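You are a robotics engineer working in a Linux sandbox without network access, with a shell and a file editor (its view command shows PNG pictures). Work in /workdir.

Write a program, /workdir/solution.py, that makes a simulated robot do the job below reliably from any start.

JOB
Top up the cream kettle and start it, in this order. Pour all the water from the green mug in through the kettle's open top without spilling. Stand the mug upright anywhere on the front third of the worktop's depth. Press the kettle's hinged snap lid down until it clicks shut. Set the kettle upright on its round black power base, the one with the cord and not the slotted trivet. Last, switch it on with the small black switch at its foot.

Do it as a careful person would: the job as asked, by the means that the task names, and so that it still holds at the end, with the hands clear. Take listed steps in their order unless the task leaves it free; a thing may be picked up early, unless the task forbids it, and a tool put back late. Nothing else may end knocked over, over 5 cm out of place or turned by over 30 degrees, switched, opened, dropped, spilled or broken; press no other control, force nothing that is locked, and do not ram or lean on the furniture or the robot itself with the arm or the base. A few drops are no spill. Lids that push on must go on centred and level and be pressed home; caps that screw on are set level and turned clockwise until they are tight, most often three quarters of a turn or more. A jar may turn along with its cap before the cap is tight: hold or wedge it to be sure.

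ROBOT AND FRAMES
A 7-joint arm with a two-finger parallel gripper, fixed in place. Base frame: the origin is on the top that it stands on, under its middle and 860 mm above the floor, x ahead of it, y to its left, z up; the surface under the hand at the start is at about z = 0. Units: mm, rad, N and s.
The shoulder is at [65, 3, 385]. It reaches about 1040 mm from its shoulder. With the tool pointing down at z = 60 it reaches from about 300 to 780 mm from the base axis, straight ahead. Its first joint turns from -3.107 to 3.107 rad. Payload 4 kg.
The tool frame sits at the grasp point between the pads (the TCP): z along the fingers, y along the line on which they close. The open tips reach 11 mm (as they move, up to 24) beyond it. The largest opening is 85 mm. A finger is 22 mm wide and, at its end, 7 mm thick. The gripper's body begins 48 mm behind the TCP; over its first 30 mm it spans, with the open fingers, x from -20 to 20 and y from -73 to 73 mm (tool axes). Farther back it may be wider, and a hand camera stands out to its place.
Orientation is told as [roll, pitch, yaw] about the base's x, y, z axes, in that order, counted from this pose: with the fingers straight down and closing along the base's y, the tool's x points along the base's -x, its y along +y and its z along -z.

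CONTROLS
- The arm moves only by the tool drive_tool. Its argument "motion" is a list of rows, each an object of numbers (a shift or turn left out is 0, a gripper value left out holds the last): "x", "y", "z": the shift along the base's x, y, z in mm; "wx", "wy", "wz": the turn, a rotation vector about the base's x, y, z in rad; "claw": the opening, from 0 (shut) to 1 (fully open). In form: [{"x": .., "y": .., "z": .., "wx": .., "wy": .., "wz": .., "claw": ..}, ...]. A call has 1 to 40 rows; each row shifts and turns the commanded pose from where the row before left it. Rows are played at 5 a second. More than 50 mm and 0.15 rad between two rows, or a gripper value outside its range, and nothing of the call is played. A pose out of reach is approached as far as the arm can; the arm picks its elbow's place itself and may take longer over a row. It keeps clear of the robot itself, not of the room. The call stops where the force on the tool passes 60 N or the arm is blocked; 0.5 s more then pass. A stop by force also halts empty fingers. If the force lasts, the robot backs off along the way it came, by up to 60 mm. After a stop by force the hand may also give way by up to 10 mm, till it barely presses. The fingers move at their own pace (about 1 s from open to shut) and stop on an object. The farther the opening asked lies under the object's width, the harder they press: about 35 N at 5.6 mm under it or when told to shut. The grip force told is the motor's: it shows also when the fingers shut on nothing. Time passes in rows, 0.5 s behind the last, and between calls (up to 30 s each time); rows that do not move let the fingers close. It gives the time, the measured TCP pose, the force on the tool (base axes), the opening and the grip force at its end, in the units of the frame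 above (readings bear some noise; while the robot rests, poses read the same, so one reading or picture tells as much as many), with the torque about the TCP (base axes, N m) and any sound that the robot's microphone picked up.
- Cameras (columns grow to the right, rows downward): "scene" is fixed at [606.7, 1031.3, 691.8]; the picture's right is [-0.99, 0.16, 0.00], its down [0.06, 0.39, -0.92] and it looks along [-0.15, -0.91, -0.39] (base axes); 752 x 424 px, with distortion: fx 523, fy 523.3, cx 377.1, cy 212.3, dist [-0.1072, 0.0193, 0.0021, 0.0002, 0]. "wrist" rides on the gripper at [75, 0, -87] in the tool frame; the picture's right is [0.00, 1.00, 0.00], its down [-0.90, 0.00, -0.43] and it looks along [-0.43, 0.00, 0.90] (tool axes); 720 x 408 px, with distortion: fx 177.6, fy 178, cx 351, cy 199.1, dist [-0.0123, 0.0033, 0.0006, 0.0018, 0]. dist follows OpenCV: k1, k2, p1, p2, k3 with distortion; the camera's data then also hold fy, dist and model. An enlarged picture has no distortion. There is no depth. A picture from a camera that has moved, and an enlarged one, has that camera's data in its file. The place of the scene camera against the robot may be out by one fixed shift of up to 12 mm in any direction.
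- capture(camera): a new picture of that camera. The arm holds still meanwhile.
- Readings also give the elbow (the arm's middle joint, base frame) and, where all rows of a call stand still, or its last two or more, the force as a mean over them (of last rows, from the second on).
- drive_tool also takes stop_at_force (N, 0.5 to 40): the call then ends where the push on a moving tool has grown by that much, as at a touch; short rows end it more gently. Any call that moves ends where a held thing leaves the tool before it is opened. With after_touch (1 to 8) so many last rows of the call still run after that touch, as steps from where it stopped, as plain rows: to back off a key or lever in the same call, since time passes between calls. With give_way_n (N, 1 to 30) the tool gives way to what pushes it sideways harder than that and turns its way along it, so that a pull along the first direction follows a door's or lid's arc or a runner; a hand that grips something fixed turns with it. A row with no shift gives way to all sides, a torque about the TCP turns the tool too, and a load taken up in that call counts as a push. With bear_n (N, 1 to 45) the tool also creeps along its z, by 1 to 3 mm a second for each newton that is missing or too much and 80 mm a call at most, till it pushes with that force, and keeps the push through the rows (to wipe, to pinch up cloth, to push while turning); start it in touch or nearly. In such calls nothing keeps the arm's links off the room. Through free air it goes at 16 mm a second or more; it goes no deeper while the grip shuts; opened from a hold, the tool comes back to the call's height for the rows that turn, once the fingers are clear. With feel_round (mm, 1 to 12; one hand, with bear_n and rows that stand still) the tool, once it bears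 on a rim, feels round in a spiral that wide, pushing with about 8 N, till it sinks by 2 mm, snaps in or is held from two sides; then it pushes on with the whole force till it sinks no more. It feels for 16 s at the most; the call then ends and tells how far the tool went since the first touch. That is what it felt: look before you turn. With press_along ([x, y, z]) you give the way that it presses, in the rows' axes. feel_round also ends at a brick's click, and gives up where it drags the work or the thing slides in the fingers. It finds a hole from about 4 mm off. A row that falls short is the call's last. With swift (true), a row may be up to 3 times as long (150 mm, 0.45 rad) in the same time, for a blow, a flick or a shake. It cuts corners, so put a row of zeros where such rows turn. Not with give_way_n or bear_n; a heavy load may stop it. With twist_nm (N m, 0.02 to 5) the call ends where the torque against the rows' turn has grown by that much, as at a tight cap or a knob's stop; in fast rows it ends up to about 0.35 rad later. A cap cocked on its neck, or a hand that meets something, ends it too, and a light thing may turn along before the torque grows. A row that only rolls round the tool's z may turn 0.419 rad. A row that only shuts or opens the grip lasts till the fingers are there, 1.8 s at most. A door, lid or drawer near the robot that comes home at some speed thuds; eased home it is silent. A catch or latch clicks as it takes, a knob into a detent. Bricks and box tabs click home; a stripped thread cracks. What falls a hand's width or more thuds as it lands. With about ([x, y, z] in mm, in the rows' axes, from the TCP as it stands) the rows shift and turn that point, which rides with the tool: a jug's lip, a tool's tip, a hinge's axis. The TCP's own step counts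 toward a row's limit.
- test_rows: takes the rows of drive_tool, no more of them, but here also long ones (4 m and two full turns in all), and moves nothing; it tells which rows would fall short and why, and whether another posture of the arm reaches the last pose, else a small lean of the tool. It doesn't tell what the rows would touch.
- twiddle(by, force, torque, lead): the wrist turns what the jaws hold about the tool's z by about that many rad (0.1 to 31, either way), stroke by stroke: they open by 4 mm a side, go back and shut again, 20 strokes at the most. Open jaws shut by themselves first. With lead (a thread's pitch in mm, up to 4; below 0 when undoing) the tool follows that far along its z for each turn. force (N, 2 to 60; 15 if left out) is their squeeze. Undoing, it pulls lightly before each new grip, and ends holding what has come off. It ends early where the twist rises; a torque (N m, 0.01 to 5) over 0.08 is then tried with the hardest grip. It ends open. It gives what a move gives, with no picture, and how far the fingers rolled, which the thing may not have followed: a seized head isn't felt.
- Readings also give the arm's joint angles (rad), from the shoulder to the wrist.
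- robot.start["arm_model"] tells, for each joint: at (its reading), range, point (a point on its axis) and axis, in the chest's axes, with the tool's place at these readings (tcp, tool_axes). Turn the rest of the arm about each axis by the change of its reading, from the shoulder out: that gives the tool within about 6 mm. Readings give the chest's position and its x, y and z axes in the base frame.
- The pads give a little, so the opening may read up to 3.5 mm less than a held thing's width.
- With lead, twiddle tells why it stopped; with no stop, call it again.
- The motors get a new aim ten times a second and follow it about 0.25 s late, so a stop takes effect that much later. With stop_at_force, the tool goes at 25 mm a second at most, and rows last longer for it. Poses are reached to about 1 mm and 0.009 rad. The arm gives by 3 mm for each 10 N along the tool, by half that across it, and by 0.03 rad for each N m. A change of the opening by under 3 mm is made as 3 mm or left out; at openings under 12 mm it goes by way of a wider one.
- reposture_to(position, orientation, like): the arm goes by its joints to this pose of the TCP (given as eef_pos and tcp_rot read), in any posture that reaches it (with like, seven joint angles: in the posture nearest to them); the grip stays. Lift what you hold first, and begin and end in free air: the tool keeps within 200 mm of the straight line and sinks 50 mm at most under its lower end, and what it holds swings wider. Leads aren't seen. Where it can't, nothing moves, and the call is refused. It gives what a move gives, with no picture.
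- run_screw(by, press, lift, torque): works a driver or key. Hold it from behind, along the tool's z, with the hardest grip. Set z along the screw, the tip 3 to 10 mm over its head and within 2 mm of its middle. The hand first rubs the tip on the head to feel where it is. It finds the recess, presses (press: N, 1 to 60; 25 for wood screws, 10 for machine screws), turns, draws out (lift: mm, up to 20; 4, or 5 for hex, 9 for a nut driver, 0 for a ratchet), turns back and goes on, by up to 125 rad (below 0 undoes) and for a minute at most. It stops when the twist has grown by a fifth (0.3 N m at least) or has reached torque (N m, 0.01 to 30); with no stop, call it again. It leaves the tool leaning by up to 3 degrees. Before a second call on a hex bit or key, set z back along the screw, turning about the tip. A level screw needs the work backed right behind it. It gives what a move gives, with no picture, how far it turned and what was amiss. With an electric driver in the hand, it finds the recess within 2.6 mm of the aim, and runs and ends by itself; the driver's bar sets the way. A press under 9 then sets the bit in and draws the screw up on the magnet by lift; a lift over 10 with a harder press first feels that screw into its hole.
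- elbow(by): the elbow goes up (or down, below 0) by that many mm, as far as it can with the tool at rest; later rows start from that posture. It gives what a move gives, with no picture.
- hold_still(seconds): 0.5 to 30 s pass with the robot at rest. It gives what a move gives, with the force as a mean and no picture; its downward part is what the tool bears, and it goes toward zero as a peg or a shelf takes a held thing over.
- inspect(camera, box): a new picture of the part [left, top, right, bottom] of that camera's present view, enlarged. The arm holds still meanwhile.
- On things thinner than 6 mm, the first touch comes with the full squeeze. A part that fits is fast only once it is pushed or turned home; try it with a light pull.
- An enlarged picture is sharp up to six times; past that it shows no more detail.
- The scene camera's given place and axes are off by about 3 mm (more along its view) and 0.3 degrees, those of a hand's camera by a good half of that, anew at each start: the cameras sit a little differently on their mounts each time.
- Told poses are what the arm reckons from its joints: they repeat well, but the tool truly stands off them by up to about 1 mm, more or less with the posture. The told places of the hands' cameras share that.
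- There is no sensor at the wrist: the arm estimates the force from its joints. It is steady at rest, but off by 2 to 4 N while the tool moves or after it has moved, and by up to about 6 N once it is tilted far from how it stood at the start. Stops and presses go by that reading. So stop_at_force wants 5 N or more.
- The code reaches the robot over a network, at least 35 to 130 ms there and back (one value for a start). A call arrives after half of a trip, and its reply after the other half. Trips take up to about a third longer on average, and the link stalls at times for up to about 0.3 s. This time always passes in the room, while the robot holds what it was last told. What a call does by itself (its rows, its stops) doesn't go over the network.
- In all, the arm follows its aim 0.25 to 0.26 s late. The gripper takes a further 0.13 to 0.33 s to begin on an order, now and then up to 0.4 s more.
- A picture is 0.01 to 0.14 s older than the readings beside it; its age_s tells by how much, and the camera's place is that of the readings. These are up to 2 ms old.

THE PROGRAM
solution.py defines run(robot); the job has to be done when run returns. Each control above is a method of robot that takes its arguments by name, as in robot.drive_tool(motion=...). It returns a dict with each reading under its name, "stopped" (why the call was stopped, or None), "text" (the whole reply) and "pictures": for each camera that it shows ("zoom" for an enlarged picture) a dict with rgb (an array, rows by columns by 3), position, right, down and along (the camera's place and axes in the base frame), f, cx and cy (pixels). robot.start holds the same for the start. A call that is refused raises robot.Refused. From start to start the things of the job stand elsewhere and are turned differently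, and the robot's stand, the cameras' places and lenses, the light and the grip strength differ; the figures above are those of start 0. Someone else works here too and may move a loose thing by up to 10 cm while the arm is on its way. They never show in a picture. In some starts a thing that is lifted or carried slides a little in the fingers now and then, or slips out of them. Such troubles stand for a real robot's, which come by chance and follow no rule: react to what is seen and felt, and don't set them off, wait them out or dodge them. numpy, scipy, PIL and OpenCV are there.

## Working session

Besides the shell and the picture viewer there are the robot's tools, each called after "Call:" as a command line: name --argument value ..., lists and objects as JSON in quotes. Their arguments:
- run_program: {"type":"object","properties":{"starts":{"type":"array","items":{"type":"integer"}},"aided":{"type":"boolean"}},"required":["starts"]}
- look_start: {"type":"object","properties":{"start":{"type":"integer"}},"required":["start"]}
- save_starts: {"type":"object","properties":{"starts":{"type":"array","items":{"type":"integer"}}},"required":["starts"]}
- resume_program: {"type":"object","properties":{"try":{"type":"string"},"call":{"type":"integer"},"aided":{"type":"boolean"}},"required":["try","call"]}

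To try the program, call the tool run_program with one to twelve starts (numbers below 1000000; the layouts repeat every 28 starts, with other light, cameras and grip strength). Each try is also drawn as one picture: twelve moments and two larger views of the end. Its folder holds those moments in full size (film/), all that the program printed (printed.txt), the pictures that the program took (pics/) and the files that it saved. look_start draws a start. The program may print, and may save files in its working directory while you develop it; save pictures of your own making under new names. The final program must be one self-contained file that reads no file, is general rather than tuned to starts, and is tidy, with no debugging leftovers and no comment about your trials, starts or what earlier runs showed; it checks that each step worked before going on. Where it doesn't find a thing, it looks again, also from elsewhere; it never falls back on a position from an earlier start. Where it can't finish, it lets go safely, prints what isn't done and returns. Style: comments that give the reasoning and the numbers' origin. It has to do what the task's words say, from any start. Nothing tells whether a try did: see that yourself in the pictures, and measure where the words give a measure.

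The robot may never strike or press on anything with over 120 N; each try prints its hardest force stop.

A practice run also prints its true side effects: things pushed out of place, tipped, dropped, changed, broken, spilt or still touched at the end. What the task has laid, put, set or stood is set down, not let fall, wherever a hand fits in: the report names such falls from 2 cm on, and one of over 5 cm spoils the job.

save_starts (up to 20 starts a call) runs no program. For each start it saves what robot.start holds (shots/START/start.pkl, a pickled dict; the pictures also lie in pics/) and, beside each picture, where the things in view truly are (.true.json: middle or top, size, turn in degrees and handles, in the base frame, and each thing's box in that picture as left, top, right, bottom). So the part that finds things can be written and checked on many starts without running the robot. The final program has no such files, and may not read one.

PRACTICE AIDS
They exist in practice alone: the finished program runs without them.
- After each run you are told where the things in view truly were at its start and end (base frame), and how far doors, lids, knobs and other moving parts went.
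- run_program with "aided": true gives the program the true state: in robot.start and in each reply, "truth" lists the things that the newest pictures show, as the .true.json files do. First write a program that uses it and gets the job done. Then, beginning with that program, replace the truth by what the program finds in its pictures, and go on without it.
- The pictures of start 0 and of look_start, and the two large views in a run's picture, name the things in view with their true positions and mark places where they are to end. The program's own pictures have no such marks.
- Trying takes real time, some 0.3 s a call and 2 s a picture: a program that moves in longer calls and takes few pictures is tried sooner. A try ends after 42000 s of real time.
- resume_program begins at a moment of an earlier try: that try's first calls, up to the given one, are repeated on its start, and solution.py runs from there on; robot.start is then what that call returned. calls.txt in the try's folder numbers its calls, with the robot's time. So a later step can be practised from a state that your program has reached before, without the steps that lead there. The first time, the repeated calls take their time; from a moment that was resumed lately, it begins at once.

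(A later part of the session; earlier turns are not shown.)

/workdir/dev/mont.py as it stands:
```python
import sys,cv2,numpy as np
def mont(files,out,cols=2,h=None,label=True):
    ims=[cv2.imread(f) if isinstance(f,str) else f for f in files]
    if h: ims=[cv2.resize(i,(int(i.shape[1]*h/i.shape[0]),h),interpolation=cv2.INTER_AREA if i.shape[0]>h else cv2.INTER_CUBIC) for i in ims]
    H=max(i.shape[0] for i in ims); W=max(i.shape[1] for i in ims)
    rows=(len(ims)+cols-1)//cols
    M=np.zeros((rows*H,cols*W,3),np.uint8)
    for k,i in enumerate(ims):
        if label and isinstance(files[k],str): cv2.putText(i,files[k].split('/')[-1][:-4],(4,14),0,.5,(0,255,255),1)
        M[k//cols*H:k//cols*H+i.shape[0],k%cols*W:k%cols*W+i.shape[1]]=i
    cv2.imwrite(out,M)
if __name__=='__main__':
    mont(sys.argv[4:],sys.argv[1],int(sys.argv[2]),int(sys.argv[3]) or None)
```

```bash
cd /workdir && cat src/h_job.py; cat dev/x_common.py dev/log.py dev/k1.py
```

```text
# ---------------------------------------------------------------- the job

TRIES = 10  # for each step
BLUR = (5.0, 4 * DEG)  # the mug's pose in the hand is measured no better than this
# A thing that shifts or turns more than this in the fingers is gripped anew. The kettle may
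# swing some 15 degrees round its handle as it comes to rest on a finger.
SLID = {"mug": (12.0, 13 * DEG), "kettle": (19.0, 28 * DEG)}
MOVED = (10.0, 10 * DEG)  # a thing that is farther than this from its place needs a new plan
# The kettle's 1.7 N m prise the pads apart till its handle is wedged aslant between their
# edges. At this opening they lie wide enough to bear it level; a weak squeeze (N) gives more.
WEDGE_OPENING = 36.0
SQUEEZES, WEDGES = [18, 22], np.array([34, 28]) * DEG


def differ(a, b, limits):
    return any(np.linalg.norm(gap) > limit for gap, limit in zip(gap_between(a, b), limits))


class Job:
    def __init__(self, robot):
        self.hand, self.world = Hand(robot), World()
        self.arm, self.eyes = self.hand.arm, Eyes(robot, self.hand)
        self.held = None  # the name of what is in the hand
        self.grip = self.hold = None  # the tool's pose in that thing's frame: as taken, and now
        self.wedge = None  # the angle of the kettle's handle between the pads, while it is lifted
        self.strength = SQUEEZES[0]  # the fingers' squeeze, as felt on the last thing
        self.trail = None  # the path by which the hand came near to a thing
        self.setbacks = 0  # in the present step

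    # ------------------------------------------------------------ looking

    def look(self, *needed):
        """Measures the hold and the things named anew, and notes if another thing has moved."""
        world, eyes, lifted = self.world, self.eyes, {}
        eyes.look(self.in_air() if self.held == "kettle" else None)
        if self.held:
            thing = eyes.in_hand(self.held, world.but(**{self.held: self.in_air()}))
            if thing is None:
                raise Trouble(f"the {self.held} is not seen in the hand")
            hold, lifted = inverse(thing) @ self.hand.tool, {self.held: thing}
            if self.held == "kettle" or differ(hold, self.hold, BLUR):
                self.hold = hold
        for name in ("mug", "kettle", "base"):
            if name in needed:
                found, world.lid = eyes.find(name, world)
                if found is None:
                    raise Trouble(f"the {name} is not seen standing anywhere")
                setattr(world, name, found)
            elif name != self.held and getattr(world, name) is not None:
                setattr(world, name, eyes.watch(name, world.but(**lifted)))
        if self.over_base(lifted.get("kettle", world.kettle), 30):
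            world.base = eyes.base_under(world.but(**lifted))

    def view(self, points, steep):
        """With each setback, the place to look from is picked more freely."""
        self.go(self.plan(view_ways(points, steep, 0.15 + 0.3 * self.setbacks), "look"), FULL_OPENING)

    def survey(self, *needed):
        """From above the front third, finds the worktop's corner and the things named."""
        world, eyes = self.world, self.eyes
        if world.room is None:
            eyes.look()
            world.room = eyes.room(None)
        if world.room is None:
            # Turning about the upright is safe wherever the hand is.
            self.hand.move(about(place_of(self.hand.tool), 50 * DEG * UP) @ self.hand.tool)
            raise Trouble("the worktop's corner is not seen")
        self.view(carried(world.room, choices([-600, -400, -200, 0], [-DEPTH / 3, 0], [0, 150]).T), 0.6)
        eyes.look()
        closer = eyes.room(world.room)
        world.room = world.room if closer is None else closer
        self.look(*needed)

    def find_base(self):
        """From above the back of the worktop, then from right above the base."""
        world = self.world
        self.view(carried(world.room, choices([-550, -300, -50], [-700, -400], [0]).T), 0.6)
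        self.look("base")
        aslant = self.eyes.pictures[0]
        self.view(ring(190, 0, 12, place_of(world.base)), 3)
        self.look("base")
        world.tall = self.eyes.tall(world, [aslant, self.eyes.pictures[0]])

    # ------------------------------------------------------------ moving

    def plan(self, ways, what, from_here=False):
        plan = best_way(self.arm, self.world, ways, self.hand.q if from_here else None, self.hand.q)
        if plan is None:
            raise Trouble(f"there is no clear way to {what}")
        return plan

    def go(self, plan, opening):
        self.hand.travel(self.world, plan.posture, plan.paths[0][0])
        if abs(self.hand.width - opening) > 3:
            self.hand.open_to(opening)

    def come_to(self, name, plan, opening):
        """To the start of a plan. Gives its paths, mended for where the thing is now seen."""
        planned = getattr(self.world, name)
        self.go(plan, opening)
        self.look(name)
        seen = getattr(self.world, name)
        if differ(planned, seen, MOVED):
            raise Trouble(f"the {name} has been moved")
        return [seen @ inverse(planned) @ path for path in plan.paths]

    def retreat(self):
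        """Back along the trail, from the point of it where the hand is."""
        trail, self.trail = self.trail, None
        if trail is not None:
            shift, turn = (np.linalg.norm(v, axis=-1) for v in gap_between(trail, self.hand.tool))
            self.hand.move(trail[max(np.argmin(shift + 200 * turn) - 1, 0)::-1], 100, 0.4)

    def in_air(self):
        """The pose of what is held."""
        if self.wedge is not None:
            # What the bar prises open beyond the hand's roll, the kettle tips forward by.
            wedge = wedge_at(self.hand.width)
            self.hold = about(place_of(self.hold), (wedge - self.wedge) * EY) @ self.hold
            self.wedge = wedge
        return self.hand.tool @ inverse(self.hold)

    def grasp(self, name, paths):
        hand = self.hand
        self.trail = np.concatenate(paths[:2])
        hand.move(paths[0])
        hand.move(paths[1], stop_at_force=12)
        hand.open_to(0)
        if abs(hand.width - GRIP_WIDTH[name]) > 6:
            hand.open_to(OPENING[name])
            raise Trouble(f"the fingers did not close on the {name}")
        self.grip = self.hold = inverse(getattr(self.world, name)) @ hand.tool
        self.held, self.trail, self.strength = name, None, hand.squeeze

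    def carry(self, place, yaw, *pace):
        """The held thing to an upright pose."""
        self.in_air()
        self.hand.move(upright(place, yaw) @ self.hold, *pace)

    def lost(self):
        return self.hand.width < GRIP_WIDTH[self.held] - 8

    def check_hold(self, may_slide=False):
        if self.lost():
            raise Trouble(f"the {self.held} has slipped out")
        self.look()
        turn, shift = np.linalg.norm((self.hold - self.grip)[:3, 2:], axis=0)  # of the fingers' line
        if not may_slide and np.greater((shift, turn), SLID[self.held]).any():
            raise Trouble(f"the {self.held} has slid in the fingers")

    def set_down(self, z):
        """Straight down till what is below takes the weight. At 8 mm a second the stop's lag
        of a quarter second adds 2 mm, which the arm's give turns into some 10 N."""
        thing = self.in_air()
        goal = upright(place_of(thing), yaw_of(thing))
        if thing[2, 3] > z + 14:
            self.hand.move(at_height(goal, z + 14) @ self.hold, 25, stop_at_force=9)
        if self.hand.glide(at_height(goal, z - 20) @ self.hold, 8, stop_at_force=7):
            raise Trouble(f"the {self.held} met nothing to stand on")
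        self.let_go(z)

    def let_go(self, z):
        """The kettle's handle may have slid or tipped in the fingers, so they first go back
        to their place on it; else the inner one could hook its bend."""
        name, hand, thing = self.held, self.hand, self.in_air()
        thing = at_height(upright(place_of(thing), yaw_of(thing)), z)
        setattr(self.world, name, thing)
        hand.open_to(min(max(OPENING[name], hand.width + 14), FULL_OPENING))
        if self.wedge is not None:
            hand.glide(thing @ self.grip, 25, 0.3)
            hand.open_to(OPENING[name])
        self.held = self.wedge = None
        self.trail = chain(backed(hand.tool, STAND_OFF), hand.tool, steps=6)[0]
        hand.move(self.trail[0], stop_at_force=10)
        self.trail = None

    def put_down(self, here):
        """On the front third. What has to be lifted first may settle anew in the fingers, so
        the rest of the way is planned again after that."""
        name = self.held
        for _ in range(2):
            grip = self.hold if self.wedge is None else self.grip
            lift, *paths = self.plan(down_ways(self.world, name, self.in_air(), grip, self.hold, here),
                                     f"put the {name} down", True).paths
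            rise = lift[-1, 2, 3] - self.hand.tool[2, 3]
            self.hand.move(lift, 60, 0.4)
            if rise < HOVER:
                break
            self.look()
        self.hand.move(paths[0], 100, 0.4)
        with suppress(Trouble):  # what is not seen has to feel its way down from here
            self.look()
            thing = self.in_air()
            if thing[2, 3] > 2 * HOVER:
                self.carry(place_of(at_height(thing, HOVER)), yaw_of(thing), 100, 0.4)
                self.look()
        self.set_down(0)

    def shift(self, name, goal, plan):
        paths = self.come_to(name, plan, OPENING[name])
        self.grasp(name, paths)
        if name == "mug":
            self.hand.move(raised(self.hand.tool, HOVER), 40)
            self.check_hold()
            self.hand.move(paths[2], 80)
            self.check_hold(may_slide=True)
            self.set_down(0)
        else:
            # With its handle raised a little, the kettle rides on the far edge of its foot
            # and can't be pulled over.
            self.hand.move(raised(np.concatenate([self.hand.tool[None], paths[2]]), 6), 50, 0.3)
            self.hand.move(paths[2][-1], 15)
            self.let_go(0)
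        self.look(name)

    def make_ready(self, name, ways_in, limit):
        """Gives a plan for a step. Where none costs less than the limit, first stands the thing
        where one is better; the limit eases with each place weighed and each shift made."""
        world, arm = self.world, self.arm
        for limit, patience in ((limit, 8), (limit + 0.7, 40), (np.inf, 40)):
            best, better = best_way(arm, world, ways_in(world), near=self.hand.q, patience=patience), None
            for rank, goal in enumerate(goals(world, name)):
                if best and best.cost < limit + 0.08 * rank:
                    break
                shift = best_way(arm, world, shift_ways(world, name, goal), near=self.hand.q, patience=3)
                then = world.but(**{name: goal})
                step = shift and best_way(arm, then, ways_in(then), patience=6)
                if step and not (best and best.cost < step.cost + 0.3):
                    best, better = step, (goal, shift)
            if better:
                self.shift(name, *better)
            elif best:
                return best
        raise Trouble(f"there is no clear way to take the {name}")

    def press(self, paths, forces):
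        """Presses with growing force till a click comes. The arm gives by up to 5 mm for each
        10 N, so it aims that much deeper; the last push is a plain one, of some 50 N."""
        hand = self.hand
        self.trail = np.concatenate(paths[:2])
        hand.move(self.trail, 80)
        for force in forces + [None]:
            hand.glide(raised(paths[2], -25), 8, **({"stop_at_force": force} if force else {}))
            hand.glide(paths[1], 40)  # this only unloads the arm, where no stop has done so
            hand.move(paths[1], 40)
            if hand.clicks:
                break
        self.retreat()

    def free_hand(self):
        """Draws back from where it went wrong, and puts down what is held."""
        self.retreat()
        if self.held and self.lost():
            self.held = self.wedge = None
            self.hand.move(raised(backed(self.hand.tool, STAND_OFF), 20), 50)
        if self.held:
            with suppress(Trouble):
                self.look()
            thing, stood = self.in_air(), getattr(self.world, self.held)
            if self.held == "kettle" and self.over_base(thing):
                self.set_down(BASE_SEAT)
            elif np.linalg.norm(place_of(thing) - place_of(raised(stood, HOVER / 2))) < 45:
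                self.set_down(stood[2, 3])
            else:
                self.put_down(here=True)

    def give_up(self):
        """If no free place is in reach, what is held is lowered till it rests, right where it is."""
        try:
            self.free_hand()
        except Trouble:
            if self.held:
                self.hand.glide(at_height(self.hand.tool, 0), 12, stop_at_force=WEIGHT[self.held] + 3)
                self.let_go(max(self.in_air()[2, 3], 0))

    # ------------------------------------------------------------ the steps

    def pour(self):
        world, hand = self.world, self.hand
        if world.lid < LID_OPEN / 2:
            raise Trouble("the lid is not open")
        plan = self.make_ready("mug", lambda w: pour_ways(w, w.mug), 1.9)
        paths = self.come_to("mug", plan, FULL_OPENING)
        self.grasp("mug", paths)
        hand.move(paths[2][0], 40)
        self.check_hold()
        hand.move(paths[2][1:], 120)
        self.check_hold()
        for _ in range(TRIES):
            kettle, hold = world.kettle, self.hold
            over, tilt = self.plan(pour_ways(world, self.in_air(), hold), "pour", True).paths
            hand.move(over, 120, 0.4)
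            self.check_hold()
            if not (differ(kettle, world.kettle, MOVED) or differ(hold, self.hold, (8, 8 * DEG))):
                break
        else:
            raise Trouble("the kettle does not stay in its place")
        # No water comes up to 45 degrees, so there is time for a last look.
        self.trail, wet = tilt, 3 + np.searchsorted(POUR_TILT, 45 * DEG)
        hand.move(tilt[:wet], 100, 20 * DEG)
        self.check_hold()
        if differ(kettle, world.kettle, MOVED):
            raise Trouble("the kettle has been moved")
        hand.move(tilt[wet:], 100, 20 * DEG)
        hand.wait(2.5)
        self.look()
        if tilt_of(self.in_air()) < 102 * DEG:
            raise Trouble("the mug was not tipped far enough to be empty")

    def stand_mug(self):
        self.retreat()
        if self.held:
            self.look()
            self.put_down(here=False)
        self.look("mug")
        if not self.world.on_front_third(self.world.mug, MUG_RADIUS):
            for goal in goals(self.world, "mug"):
                plan = best_way(self.arm, self.world, shift_ways(self.world, "mug", goal), patience=3)
< truncated lines 319-332 >
...backed(hand.tool, 40), 20))
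            self.look("kettle")
            if world.lid > LID_OPEN / 2:
                raise Trouble("the lid did not fall")
        if not hand.clicks:
            self.press(self.come_to("kettle", self.plan(lid_ways(world), "press the lid"), 0), [18, 38])
        if not hand.clicks:
            raise Trouble("the lid did not click")
        world.lid = 0

    def clear_base(self):
        """A cord that lies across the base would keep the kettle off its seat."""
        hand = self.hand
        self.find_base()
        cord = self.eyes.cord(self.world)
        if cord is not None:
            plan = self.plan(cord_ways(self.world, cord), "take the cord off the base")
            self.go(plan, OPENING["cord"])
            self.trail = plan.paths[0]
            hand.move(self.trail, 25, stop_at_force=8)
            hand.open_to(0)
            if hand.width > GRIP_WIDTH["cord"] / 2:
                hand.glide(plan.paths[1], 25, stop_at_force=15)
            hand.open_to(CORD_FREE)
            self.trail = None
            hand.move(off_cord(hand.tool), 20)
            self.find_base()
            if self.eyes.cord(self.world) is not None:
                raise Trouble("the cord still lies across the base")

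    def over_base(self, kettle, within=10):
        """The seat leaves the kettle 5 mm of play, and each is measured to about 2 mm."""
        base = self.world.base
        return base is not None and np.hypot(*place_of(inverse(base) @ kettle)[:2]) < within

    def seat_kettle(self):
        if not self.over_base(self.world.kettle):
            self.lift_onto_base()

    def lift_onto_base(self):
        world, hand = self.world, self.hand
        perched = self.over_base(world.kettle, BASE_RADIUS + KETTLE_FOOT)
        if not perched:
            self.clear_base()
        yaw_costs = base_yaw_costs(self.arm, world)
        wedge = np.interp(self.strength, SQUEEZES, WEDGES)

        def ways_in(world):
            return kettle_ways(world, yaw_costs, world.kettle, WRENCH_GRIPS, wedged(WRENCH_GRIPS, wedge))

        plan = self.plan(ways_in(world), "lift the kettle") if perched else self.make_ready("kettle", ways_in, 1.1)
        paths = self.come_to("kettle", plan, OPENING["kettle"])
        self.grasp("kettle", paths)
        # The handle comes up first; then the roll lifts the far edge of the foot.
        self.hold, self.wedge = wedged(self.grip, wedge), wedge
        hand.open_to(WEDGE_OPENING)
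        hand.move(raised(world.kettle @ self.hold, [0, 18]), 20, 0.3)
        self.check_hold()
        hand.move(paths[2], 80)
        # The kettle settles in the fingers as it travels, so over the base it is planned anew.
        self.trail = hand.tool[None]
        for arrived in (False, True):
            self.check_hold(may_slide=arrived)
            ways = kettle_ways(world, yaw_costs, self.in_air(), self.grip[None], self.hold[None], True)
            over, down = self.plan(ways, "reach the base", True).paths[:2]
            self.trail = np.concatenate([self.trail, over])
            hand.move(over, 100, 0.35)
        self.trail = np.concatenate([self.trail, down])
        hand.move(down, 50, 0.2)
        self.trail = None
        self.check_hold(may_slide=True)
        self.carry(place_of(world.base) + (BASE_SEAT + HOVER) * UP, yaw_of(self.in_air()), 50, 0.2)
        self.set_down(BASE_SEAT)
        self.look("kettle")
        if not self.over_base(world.kettle):
            raise Trouble("the kettle does not sit on its base")

    def switch_on(self):
        """The switch latches with one click. If the kettle rides on the base's rim, it springs
        back with another."""
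        world, hand = self.world, self.hand
        if hand.clicks > 1:
            self.lift_onto_base()
            hand.clicks = 0
        if not hand.clicks:
            self.press(self.come_to("kettle", self.plan(switch_ways(world), "press the switch"), 0), [12, 25, 38])
        if hand.clicks != 1:
            raise Trouble("the switch did not stay down")


def run(robot):
    job = Job(robot)
    steps = [("pour the water", job.pour, ("mug", "kettle")), ("stand the mug", job.stand_mug, ("mug",)),
             ("shut the lid", job.shut_lid, ("kettle",)),
             ("set the kettle on its base", job.seat_kettle, ("kettle",)),
             ("switch it on", job.switch_on, ("kettle",))]
    for done, (what, step, things) in enumerate(steps):
        job.hand.clicks = 0
        for job.setbacks in range(TRIES):
            try:
                if job.setbacks or not done:
                    job.free_hand()
                    job.survey(*things)
                step()
                break
            except (Trouble, robot.Refused) as trouble:
                print(f"Trying to {what}: {trouble}.")
        else:
            with suppress(Trouble, robot.Refused):
                job.give_up()
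            print("Not done:", "; ".join(what for what, _, _ in steps[done:]))
            return
    print("Done.")

# ======== dev only
import os,re,sys,pickle,time,json
sys.path.insert(0,'/workdir/dev'); import truth as TR
np.set_printoptions(precision=2,suppress=True,linewidth=170)
START=int(re.search(r'start(\d+)',os.getcwd()).group(1))
def true_pose(t,off):
    y=t['yaw']*DEG; p=np.array(t['centre'])-off*heading(y); p[2]=0; return upright(p,y)
def true_world(s):
    T=TR.things(s); c,U,V=TR.roomT(s); w=World()
    w.room=upright(c+8*U+9*V,np.arctan2(U[1],U[0])); w.mug=true_pose(T['mug'],19); w.kettle=true_pose(T['kettle'],31.33)
    b=np.array(T['kettle base']['top']); b[2]=0; w.base=upright(b,0)
    def tall(p):
        P=carried(inverse(w.room),p)*[1,1,0]
        d=np.minimum(to_line(P,np.array([[-330,-462,0],[-258,-453,0.]]))-47,to_line(P,np.array([[-330,-348,0],[-278,-358,0.]]))-47)
        d=np.minimum(d,np.minimum(to_line(P,np.array([[-410,-482,0],[-330,-462,0.]])),to_line(P,np.array([[-430,-320,0],[-330,-348,0.]])))-30)
        d=np.minimum(d,to_line(P,np.array([[-500,-450,0],[-505,-335,0.]]))-40)
        return np.minimum(d,300-np.abs(p-place_of(w.base))[...,:2].max(-1))
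    w.tall=tall
    return w
def hp(t):
    z=t[:3,2]; return round(np.arctan2(z[1],z[0])/DEG),round(-np.arcsin(z[2])/DEG)
class Spy:
    """robot wrapper that keeps the truth and logs"""
    def __init__(s,r,verbose=True):
        s.r=r; s.start=dict(r.start); s.Refused=r.Refused; s.T={}; s.n=0; s.v=verbose; s.last={}; s.f=open('spy.txt','w')
        if 'arm_model' not in s.start:
            st=pickle.load(open(f'/workdir/shots/{START%28}/start.pkl','rb')); s.start['arm_model']=st['arm_model']
        s.upd(r.start)
    def upd(s,r):
        ch=[]
        for t in r.get('truth',[]):
            if t['name']=='mug' and t['centre'][2]==628: continue
            if t['name'] not in ('mug','kettle','kettle lid','kettle switch','kettle base') or t['name']=='kettle base' and 'top' not in t: continue
            v=[t.get(k) for k in ('centre','top','yaw','tilt','now') if k in t]
            if t['name'] in('kettle lid','kettle switch'): v=round(t['now'])
            if s.last.get(t['name'],v)!=v: ch.append((t['name'].replace('kettle ',''),v))
            s.last[t['name']]=v; s.T[t['name']]=t
        return ch
    def __getattr__(s,name):
        f=getattr(s.r,name)
        def g(**k):
            r=f(**k); s.n+=1; ch=s.upd(r)
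            if s.v and ('eef_pos' in r and (name!='reposture_to' or r['stopped']) or ch):
                print(' ',s.n,sys._getframe(3).f_code.co_name[:9],name[:5],*([r['time_s'],np.round(r['eef_pos']).astype(int),'F',np.round(r['wrist_force']).astype(int),'w',r['grip_width'],round(r['finger_force']),(r['stopped'] or '')[:60],r.get('heard','')] if 'eef_pos' in r else []),str(ch).replace('.0,',',').replace('.0]',']').replace("'",'') if ch else '',flush=True,file=s.f)
            return r
        return g
exec(open('/workdir/dev/tru.py').read())
def packed(p):
    p=dict(p); p['rgb']=cv2.imencode('.png',np.ascontiguousarray(p['rgb']))[1]; return p
class Tap:
    def __init__(s,r): s.r=r; s.got={}
    def capture(s,camera): s.got[camera]=s.r.capture(camera=camera); return s.got[camera]
    def inspect(s,**k):
        r=s.got['zoom']=s.r.inspect(**k); return r
_Eyes=Eyes
class Eyes(_Eyes):
    def __init__(s,robot,hand): s.spy=robot; super().__init__(Tap(robot),hand); s.robot.eyes=s; s.n=0; s.W=true_world(START); s.T={}
    def say(s,*a): print('   ',*a,file=s.spy.f,flush=True)
    def base_under(s,w):
        t=time.process_time(); p=super().base_under(w); s.told('under','base',w,p,t); return p
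    def look(s,around=None):
        s.robot.got.pop('zoom',0); super().look(around); g=s.robot.got; s.T=merged(g['wrist'],g.get('zoom',g['scene'])); s.n+=1; h=s.hand
        s.rec=dict(pics={c:packed(g[c]['pictures'][c]) for c in g},tool=h.tool,q=h.q,width=h.width,T=s.T,calls=[],call=s.spy.n,by=[f.name for f in __import__('traceback').extract_stack()[-5:-1]],state=dict(whites=list(s.whites),mounts=list(s.mounts),shift=s.shift))
        s.log(); s.say('LOOK',s.n,'call',s.spy.n,'>'.join(s.rec['by'][-3:]))
    def log(s,*c):
        if c: s.rec['calls'].append(c)
        pickle.dump(s.rec,open(f'look{s.n:02d}.pkl','wb'))
    def told(s,kind,name,w,p,t0,*x):
        g=getattr(w,name); t=truth_pose(s.T,name,g if kind=='in_hand' else None); m=s.match
        s.log(kind if kind!='watch' else 'find',name,g,w.lid,p,{k:v for k,v in w.__dict__.items() if k!='tall'},t)
        f=lambda a,b:'-' if a is None or b is None else '%s %s'%(gap_between(a,b)[0].round().astype(int),(gap_between(a,b)[1]/DEG).round().astype(int))
        if kind!='watch' or p is not g or m.quality<.1 and m.lengths.sum()>100 or t is not None and np.linalg.norm(place_of(t)-place_of(p))>8:
            s.say(kind,name,'at',None if p is None else place_of(p).round().astype(int),'chg',f(g,p),'ERR',f(t,p),'q %.2f'%m.quality,None if m.lengths is None else m.lengths.round().astype(int),'%.1fs'%(time.process_time()-t0),*x)
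    def room(s,g):
        r=super().room(g); s.log('room',g,r); s.say('room',None if r is None else np.r_[place_of(inverse(s.W.room)@r)[:2],wrapped(yaw_of(r)-yaw_of(s.W.room))/DEG].round(1)); return r
    def find(s,name,w):
        t=time.process_time(); p,lid=super().find(name,w); s.told('find',name,w,p,t,'lid %.0f'%(lid/DEG)); return p,lid
    def watch(s,name,w):
        t=time.process_time(); p=super().watch(name,w); s.told('watch',name,w,p,t); return p
    def in_hand(s,name,w):
        t=time.process_time(); p=super().in_hand(name,w); s.told('in_hand',name,w,p,t,'tilt',None if p is None else round(tilt_of(p)/DEG)); return p
_plan=best_way
def best_way(arm,world,ways,*a,**k):
    t=time.process_time(); p=_plan(arm,world,ways,*a,**k); print('    plan',sys._getframe(1).f_code.co_name,sys._getframe(2).f_code.co_name,p and '%.2f'%p.cost,'%.1fs'%(time.process_time()-t),file=SPY.f); return p
_Trouble=Trouble
class Trouble(_Trouble):
    def __init__(s,m): super().__init__(m); print('    TROUBLE',m,file=SPY.f,flush=True)
_run=run
def run(robot):
    global SPY
    SPY=Spy(robot); t=time.time()
    try: _run(SPY)
    finally: print('calls',SPY.n,'real %.0f cpu %.0f'%(time.time()-t,time.process_time())); SPY.f.close()
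exec(open('/workdir/dev/tru.py').read())
def packed(p):
    p=dict(p); p['rgb']=cv2.imencode('.png',np.ascontiguousarray(p['rgb']))[1]; return p
class Tap:
    def __init__(s,r): s.r=r; s.got={}
    def capture(s,camera): s.got[camera]=s.r.capture(camera=camera); return s.got[camera]
    def inspect(s,**k):
        r=s.got['zoom']=s.r.inspect(**k); return r
_Eyes=Eyes
class Eyes(_Eyes):
    def __init__(s,robot,hand): s.spy=robot; super().__init__(Tap(robot),hand); s.robot.eyes=s; s.n=0; s.W=true_world(START); s.T={}
    def say(s,*a): print('   ',*a,file=s.spy.f,flush=True)
    def base_under(s,w):
        t=time.process_time(); p=super().base_under(w); s.told('under','base',w,p,t); return p
    def look(s,around=None):
        s.robot.got.pop('zoom',0); super().look(around); g=s.robot.got; s.T=merged(g['wrist'],g.get('zoom',g['scene'])); s.n+=1; h=s.hand
        s.rec=dict(pics={c:packed(g[c]['pictures'][c]) for c in g},tool=h.tool,q=h.q,width=h.width,T=s.T,calls=[],call=s.spy.n,by=[f.name for f in __import__('traceback').extract_stack()[-5:-1]],state=dict(whites=list(s.whites),mounts=list(s.mounts),shift=s.shift))
        s.log(); s.say('LOOK',s.n,'call',s.spy.n,'>'.join(s.rec['by'][-3:]))
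    def log(s,*c):
        if c: s.rec['calls'].append(c)
        pickle.dump(s.rec,open(f'look{s.n:02d}.pkl','wb'))
    def told(s,kind,name,w,p,t0,*x):
        g=getattr(w,name); t=truth_pose(s.T,name,g if kind=='in_hand' else None); m=s.match
        s.log(kind if kind!='watch' else 'find',name,g,w.lid,p,{k:v for k,v in w.__dict__.items() if k!='tall'},t)
        f=lambda a,b:'-' if a is None or b is None else '%s %s'%(gap_between(a,b)[0].round().astype(int),(gap_between(a,b)[1]/DEG).round().astype(int))
        if kind!='watch' or p is not g or m.quality<.1 and m.lengths.sum()>100 or t is not None and np.linalg.norm(place_of(t)-place_of(p))>8:
            s.say(kind,name,'at',None if p is None else place_of(p).round().astype(int),'chg',f(g,p),'ERR',f(t,p),'q %.2f'%m.quality,None if m.lengths is None else m.lengths.round().astype(int),'%.1fs'%(time.process_time()-t0),*x)
    def room(s,g):
        r=super().room(g); s.log('room',g,r); s.say('room',None if r is None else np.r_[place_of(inverse(s.W.room)@r)[:2],wrapped(yaw_of(r)-yaw_of(s.W.room))/DEG].round(1)); return r
    def find(s,name,w):
        t=time.process_time(); p,lid=super().find(name,w); s.told('find',name,w,p,t,'lid %.0f'%(lid/DEG)); return p,lid
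    def watch(s,name,w):
        t=time.process_time(); p=super().watch(name,w); s.told('watch',name,w,p,t); return p
    def in_hand(s,name,w):
        t=time.process_time(); p=super().in_hand(name,w); s.told('in_hand',name,w,p,t,'tilt',None if p is None else round(tilt_of(p)/DEG)); return p
_plan=best_way
def best_way(arm,world,ways,*a,**k):
    t=time.process_time(); p=_plan(arm,world,ways,*a,**k); print('    plan',sys._getframe(1).f_code.co_name,sys._getframe(2).f_code.co_name,p and '%.2f'%p.cost,'%.1fs'%(time.process_time()-t),file=SPY.f); return p
_Trouble=Trouble
class Trouble(_Trouble):
    def __init__(s,m): super().__init__(m); print('    TROUBLE',m,file=SPY.f,flush=True)
_run=run
def run(robot):
    global SPY
    SPY=Spy(robot); t=time.time()
    try: _run(SPY)
    finally: print('calls',SPY.n,'real %.0f cpu %.0f'%(time.time()-t,time.process_time())); SPY.f.close()
STR={650:38,657:42,660:41,661:36,659:34,644:26,647:20,546:28,550:38,555:19,513:20,522:19,530:22,551:40,552:22,519:22,515:39,517:38,535:35}
def _pour(s): s.strength=STR.get(START,28)
Job.pour=_pour; Job.stand_mug=Job.shut_lid=lambda s:None
_wi=World.__init__
def _winit(s): _wi(s); s.lid=0
World.__init__=_winit
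_room=Eyes.room
def _r(s,g):
    r=_room(s,g); return s.W.room if r is None else r
Eyes.room=_r
```

```bash
cd /workdir && sed -n 312,336p src/h_job.py; ls runs | tail -20; ls runs/052*; cat runs/052*/spy.txt | head -120; cat dev/t32.py
```

```text
        if self.held:
            self.look()
            self.put_down(here=False)
        self.look("mug")
        if not self.world.on_front_third(self.world.mug, MUG_RADIUS):
            for goal in goals(self.world, "mug"):
                plan = best_way(self.arm, self.world, shift_ways(self.world, "mug", goal), patience=3)
                if plan:
                    self.shift("mug", goal, plan)
                    return self.stand_mug()
            raise Trouble("the mug can't be brought to the front third")

    def shut_lid(self):
        world, hand = self.world, self.hand
        if world.lid > LID_OPEN / 2 and not hand.clicks:
            paths = self.come_to("kettle", self.plan(lid_ways(world), "push the lid over"), 0)
            self.trail = np.concatenate(paths[:2])
            hand.move(self.trail, 80)
            hand.move(paths[2], stop_at_force=10)
            self.trail = None
            hand.move(raised(backed(hand.tool, 40), 20))
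            self.look("kettle")
            if world.lid > LID_OPEN / 2:
                raise Trouble("the lid did not fall")
        if not hand.clicks:
042_start660
042_start661
043_start660
044_start650
045_start650
046_start660
047_start661
048_start659
049_start595
049_start630
049_start644
049_start647
049_start650
049_start655
049_start659
049_start661
050_start657
051_start657
052_start657
053_start657
calls.txt
film
film.png
look01.pkl
look02.pkl
look03.pkl
look04.pkl
look05.pkl
look06.pkl
look07.pkl
look08.pkl
look09.pkl
look10.pkl
look11.pkl
look12.pkl
look13.pkl
look14.pkl
look15.pkl
look16.pkl
pics
printed.txt
solution.py
spy.txt
    LOOK 1 call 2 run>run>survey
    room [ 6.5 -1.5 -0.3]
    plan plan view 0.93 0.1s
    LOOK 2 call 8 run>run>survey
    room [ 3.9 -3.3 -0.5]
    LOOK 3 call 10 run>survey>look
    find mug at [394 -18   0] chg - ERR [-2  1  0] [ 0  0 -1] q 0.36 [694 533] 2.5s lid 0
    find kettle at [782  15   0] chg - ERR [-1  2  0] [0 0 0] q 0.50 [641 816] 3.5s lid 0
    plan plan view 1.00 0.0s
    LOOK 4 call 16 clear_base>find_base>look
    find base at [ 701 -539    0] chg - ERR [ 2 -2  0] [0 0 0] q 0.25 [250 186] 2.0s lid 0
    plan plan view 1.55 0.0s
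    LOOK 5 call 21 clear_base>find_base>look
    find base at [ 702 -541    0] chg [ 1 -2  0] [0 0 0] ERR [ 3 -4  0] [0 0 0] q 0.24 [280 186] 2.0s lid 0
    plan plan clear_base 1.12 0.3s
  27 clear_bas drive 347.4 [ 664 -480  126] F [ 1 -1  0] w 25.6 0   
  28 clear_bas drive 352.2 [ 721 -502   60] F [ 1 -1  0] w 25.6 0   
  29 lift_onto drive 353.8 [ 721 -502   60] F [ 2 -1  0] w 4.4 42   
  30 lift_onto drive 361.2 [ 715 -612   51] F [ 3  0 -2] w 4.4 43   [(base, [[702, -540, 17], -85])]
  31 lift_onto drive 362.6 [ 714 -612   51] F [ 2 -1 -2] w 18.4 0   
  32 clear_bas drive 369.3 [ 670 -534  106] F [ 0 -1 -2] w 18.4 0   [(base, [[696, -540, 17], -91])]
    plan plan view 1.05 0.0s
  36 view drive 376.8 [ 382 -265  397] F [ 1 -2 -1] w 85.2 0   
    LOOK 6 call 38 clear_base>find_base>look
    find base at [ 698 -541    0] chg [-4  0  0] [0 0 0] ERR [ 2 -1  0] [0 0 0] q 0.26 [248 186] 0.1s lid 0
    plan plan view 1.63 0.0s
    LOOK 7 call 42 clear_base>find_base>look
    find base at [ 699 -543    0] chg [ 1 -2  0] [0 0 0] ERR [ 3 -3  0] [0 0 0] q 0.24 [295 186] 2.1s lid 0
    plan make_ready lift_onto_base None 0.2s
    plan make_ready lift_onto_base None 0.0s
    plan make_ready lift_onto_base None 0.0s
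    plan make_ready lift_onto_base 1.19 0.1s
    plan make_ready lift_onto_base 0.72 0.1s
  44 come_to drive 390.6 [825 -52 267] F [ 2  0 -1] w 46.4 0   
    LOOK 8 call 46 shift>come_to>look
    find kettle at [784  12   0] chg [ 2 -3  0] [0 0 1] ERR [1 0 0] [0 0 0] q 0.43 [803 821] 0.1s lid 0
  47 grasp drive 392.8 [828 -55 265] F [ 1 -1 -1] w 46.4 0   
  48 grasp drive 397.0 [862 -47 184] F [ 0 -1  1] w 46.4 0   
  49 shift drive 398.4 [862 -45 185] F [ 1  2 -1] w 25.2 43   [(kettle, [[806, -11, 98], -29, 0])]
  50 shift drive 406.2 [618 -77 189] F [ 0 -1 -8] w 25.2 42   [(kettle, [[669, -39, 100], -142, 1])]
  51 shift drive 407.6 [617 -76 186] F [-4 -3 -4] w 25.2 43   [(kettle, [[670, -38, 98], -143, 0])]
  52 shift drive 409.5 [617 -76 186] F [ 0 -1 -2] w 45.6 0   [(kettle, [[671, -39, 98], -143, 0])]
  53 let_go drive 413.7 [624 -40 267] F [ 0 -2 -2] w 45.6 0   
    LOOK 9 call 55 make_ready>shift>look
    find kettle at [694 -21   0] chg [-8  9  0] [0 0 8] ERR [-2 -1  0] [0 0 1] q 0.48 [ 804 1192] 0.1s lid 0
    plan make_ready lift_onto_base 1.02 0.2s
    LOOK 10 call 60 lift_onto_base>come_to>look
    find kettle at [697 -20   0] chg [4 0 0] [0 0 0] ERR [2 0 0] [0 0 1] q 0.38 [1713  804] 0.1s lid 0
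  61 grasp drive 424.3 [549 -36 154] F [ 1 -3 -1] w 45.6 0   
  62 grasp drive 428.5 [ 602 -101  122] F [ 1 -2 -2] w 45.6 0   
  63 lift_onto drive 430.1 [ 603 -101  122] F [ 5 -2  0] w 24.0 42   [(kettle, [[670, -38, 98], -142, 0])]
  64 seat_kett drive 431.3 [ 602 -101  122] F [ 2 -2 -1] w 36.4 0   
  65 lift_onto drive 436.3 [ 602 -100  141] F [  1  -2 -16] w 41.6 26   [(kettle, [[667, -36, 113], -141, 2])]
  66 look captu [(kettle, [[667, -37, 112], -141, 3])]
  67 look inspe [(kettle, [[668, -36, 111], -141, 3])]
    LOOK 11 call 67 lift_onto_base>check_hold>look
    in_hand kettle at [695 -26  15] chg [ 4 -3  3] [-2 -4  2] ERR [ 3 -4  3] [-1 -1  1] q 0.20 [1159  753] 2.8s tilt 4
  68 lift_onto drive 442.9 [ 602 -102  272] F [  1  -3 -17] w 41.6 26   [(kettle, [[668, -38, 245], -141, 3])]
    LOOK 12 call 70 lift_onto_base>check_hold>look
    in_hand kettle at [696 -25 148] chg [-1  4  0] [ 1  1 -1] ERR [ 1 -2  1] [ 0 -1  0] q 0.34 [1162 1665] 0.1s tilt 3
    plan plan lift_onto_base 1.23 0.0s
  71 lift_onto drive 449.5 [ 576 -515  271] F [  0  -3 -18] w 40.4 19   [(kettle, [[666, -523, 242], 166, 2])]
  72 look captu [(kettle, [[666, -522, 242], 167, 2])]
  73 look inspe [(kettle, [[667, -522, 242], 167, 2])]
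    LOOK 13 call 73 lift_onto_base>check_hold>look
    in_hand kettle at [ 698 -527  146] chg [ -4 -10  -5] [ 2  0 -8] ERR [ 0 -2  2] [ 0 -1  0] q 0.30 [1303 1126] 0.1s tilt 2
    under base at [ 697 -542    0] chg [-2  1  0] [0 0 0] ERR - q 0.34 [  0 261] 0.1s
    plan plan lift_onto_base 0.95 0.0s
  74 lift_onto drive 452.6 [ 577 -518  278] F [  2  -3 -18] w 40.4 19   [(kettle, [[667, -514, 249], 174, 1])]
  75 lift_onto drive 455.6 [ 576 -542  194] F [  0  -1 -17] w 40.4 18   [(kettle, [[666, -537, 164], 175, 2])]
    LOOK 14 call 77 lift_onto_base>check_hold>look
    in_hand kettle at [ 696 -538   67] chg [0 1 0] [1 0 0] ERR [ 1 -1  2] [ 0 -1  0] q 0.27 [1284 1052] 0.1s tilt 1
    watch base at [ 697 -542    0] chg [0 0 0] [0 0 0] ERR - q -0.02 [  0 384] 0.6s
    under base at [ 697 -542    0] chg [0 0 0] [0 0 0] ERR - q -0.02 [  0 394] 0.1s
  78 carry drive 459.1 [ 577 -543  169] F [  2  -1 -15] w 40.4 19   [(kettle, [[667, -538, 139], 175, 1])]
  79 set_down drive 460.8 [ 576 -543  156] F [  1   0 -16] w 40.4 19   [(kettle, [[666, -537, 126], 176, 1])]
  80 lift_onto drive 464.2 [ 577 -543  142] F [  1  -1 -11] w 40.4 18 stopped in row 14: the force on the tool changed by as much   [(kettle, [[667, -536, 114], 176, 0])]
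  81 set_down drive 466.1 [ 576 -543  141] F [ -1   0 -11] w 54.5 0   [(kettle, [[669, -535, 115], 176, 1])]
  82 set_down drive 469.4 [ 576 -538  139] F [ 2 -2 -3] w 54.8 0   [(kettle, [[673, -536, 114], 176, 0])]
  83 set_down drive 470.7 [ 575 -538  139] F [ 1 -2 -3] w 46.0 0   
  84 let_go drive 474.9 [ 584 -454  172] F [ 0 -4 -2] w 46.0 0   
    LOOK 15 call 86 seat_kettle>lift_onto_base>look
    find kettle at [ 704 -539   17] chg [5 3 0] [0 0 1] ERR [-1 -1  1] [0 0 1] q 0.28 [1749  405] 0.1s lid 0
    watch base at [ 697 -542    0] chg [0 0 0] [0 0 0] ERR - q -0.04 [118 101] 0.5s
    under base at [ 697 -542    0] chg [0 0 0] [0 0 0] ERR - q -0.05 [105 102] 0.1s
    plan plan switch_on 0.81 0.0s
  95 come_to drive 496.4 [ 646 -423  176] F [ 0 -1  0] w 0.0 35   
    LOOK 16 call 97 switch_on>come_to>look
    find kettle at [ 703 -537   17] chg [-1  2  0] [0 0 0] ERR [-1  2  1] [0 0 1] q 0.30 [847 545] 0.1s lid 0
    watch base at [ 697 -542    0] chg [0 0 0] [0 0 0] ERR - q 0.08 [185  98] 0.5s
    under base at [ 697 -542    0] chg [0 0 0] [0 0 0] ERR - q 0.09 [185 101] 0.1s
  98 press drive 499.6 [ 652 -438   89] F [-1 -1 -2] w 0.0 34   
  99 switch_on drive 505.9 [ 653 -438   56] F [1 0 0] w 0.0 35 stopped in row 28: the force on the tool changed by as much  click [(kettle, [[673, -537, 114], 176, 0]), (switch, 14)]
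  100 switch_on drive 507.9 [ 653 -438   89] F [ 0 -1 -2] w 0.0 34   
  101 press drive 509.1 [ 653 -437   88] F [ 0 -1 -2] w 0.0 34   
  102 retreat drive 511.3 [ 644 -421  177] F [ 1 -1 -2] w 0.0 34   
exec(open('/workdir/dev/r0.py').read())
s=657; arm=Arm(start(13)); W=true_world(13)
L=LK(52,s,7); E=Eyes(FakeRobot(),None); E.__dict__.update(L['state']); E.mounts=list(E.mounts); eyes_on(E,LK(52,s,6),arm); A=E.pictures[0]; eyes_on(E,L,arm)
w,c=world_of(L,s); w.base=c[4]; w.lid=0; w.tall=E.tall(w,[A,E.pictures[0]]); w.kettle=upright([694,-21,0],-142*DEG); b0=w.base
holds=wedged(WRENCH_GRIPS,28*DEG)
for dx,dy in ((0,0),(0,15),(0,25),(0,35),(-15,25),(15,25),(15,35)):
    w.base=pose([dx,dy,0])@b0; yc=base_yaw_costs(arm,w); p=best_way(arm,w,kettle_ways(w,yc,w.kettle,WRENCH_GRIPS,holds),patience=40)
    print(dx,dy,(BASE_YAWS[np.isfinite(yc)]/DEG).round().astype(int).tolist(),p and (round(p.cost,2),round(yaw_of(p.paths[-1][0]@inverse(inverse(w.kettle)@p.paths[1][-1]))/DEG)))
```

```bash
cd /workdir && ls runs/053_start657; cat runs/053_start657/printed.txt | head -60; cat runs/053_start657/solution.py | head -40; cat dev/r0.py; cat dev/v32.py
```

```text
calls.txt
film
film.png
pics
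printed.txt
solution.py
{'name': 'kettle base cord', 'centre': [682.0, -582.0, 80.0], 'corners': [[650.0, -620.0, 130.0], [737.0, -601.0, 8.0], [705.0, -576.0, 52.0], [648.0, -559.0, 123.0]], 'top_z': 130.0}
def run(robot):
    for t in robot.capture(camera='wrist').get('truth',[]):
        if 'cord' in t['name']: print(t)
exec(open('/workdir/dev/vis1.py').read())
def LK(run,s,n): return load_look(f'/workdir/runs/{run:03d}_start{s}/look{n:02d}.pkl')
def world_of(L,s,k=0):
    c=[c for c in L['calls'] if c[0] in('find','in_hand')][k]; w=true_world(s); w.__dict__.update(c[5]); w.tall=w.tall if w.base is not None else None; return w,c
def nlooks(run,s): return len(glob.glob(f'/workdir/runs/{run:03d}_start{s}/look*.pkl'))
exec(open('/workdir/dev/r0.py').read())
from mont import mont
ims=[]
for a in sys.argv[1:]:
    run,s,n=map(int,a.split(':')); L=LK(run,s,n); W=true_world(s); P=Picture(L['pics']['wrist'],128)
    g=carried(W.room,choices(np.arange(-560,-60,1.),np.arange(-760,-460,1.),[22]).T).reshape(500,300,3)
    im=cv2.remap(P.rgb,P.project(g).astype(np.float32),None,cv2.INTER_CUBIC); ims.append(np.ascontiguousarray((255*(im/255.)**.6).astype(np.uint8).transpose(1,0,2)[:,::-1,::-1]))
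mont(ims,'view/a.png',2,300)
```

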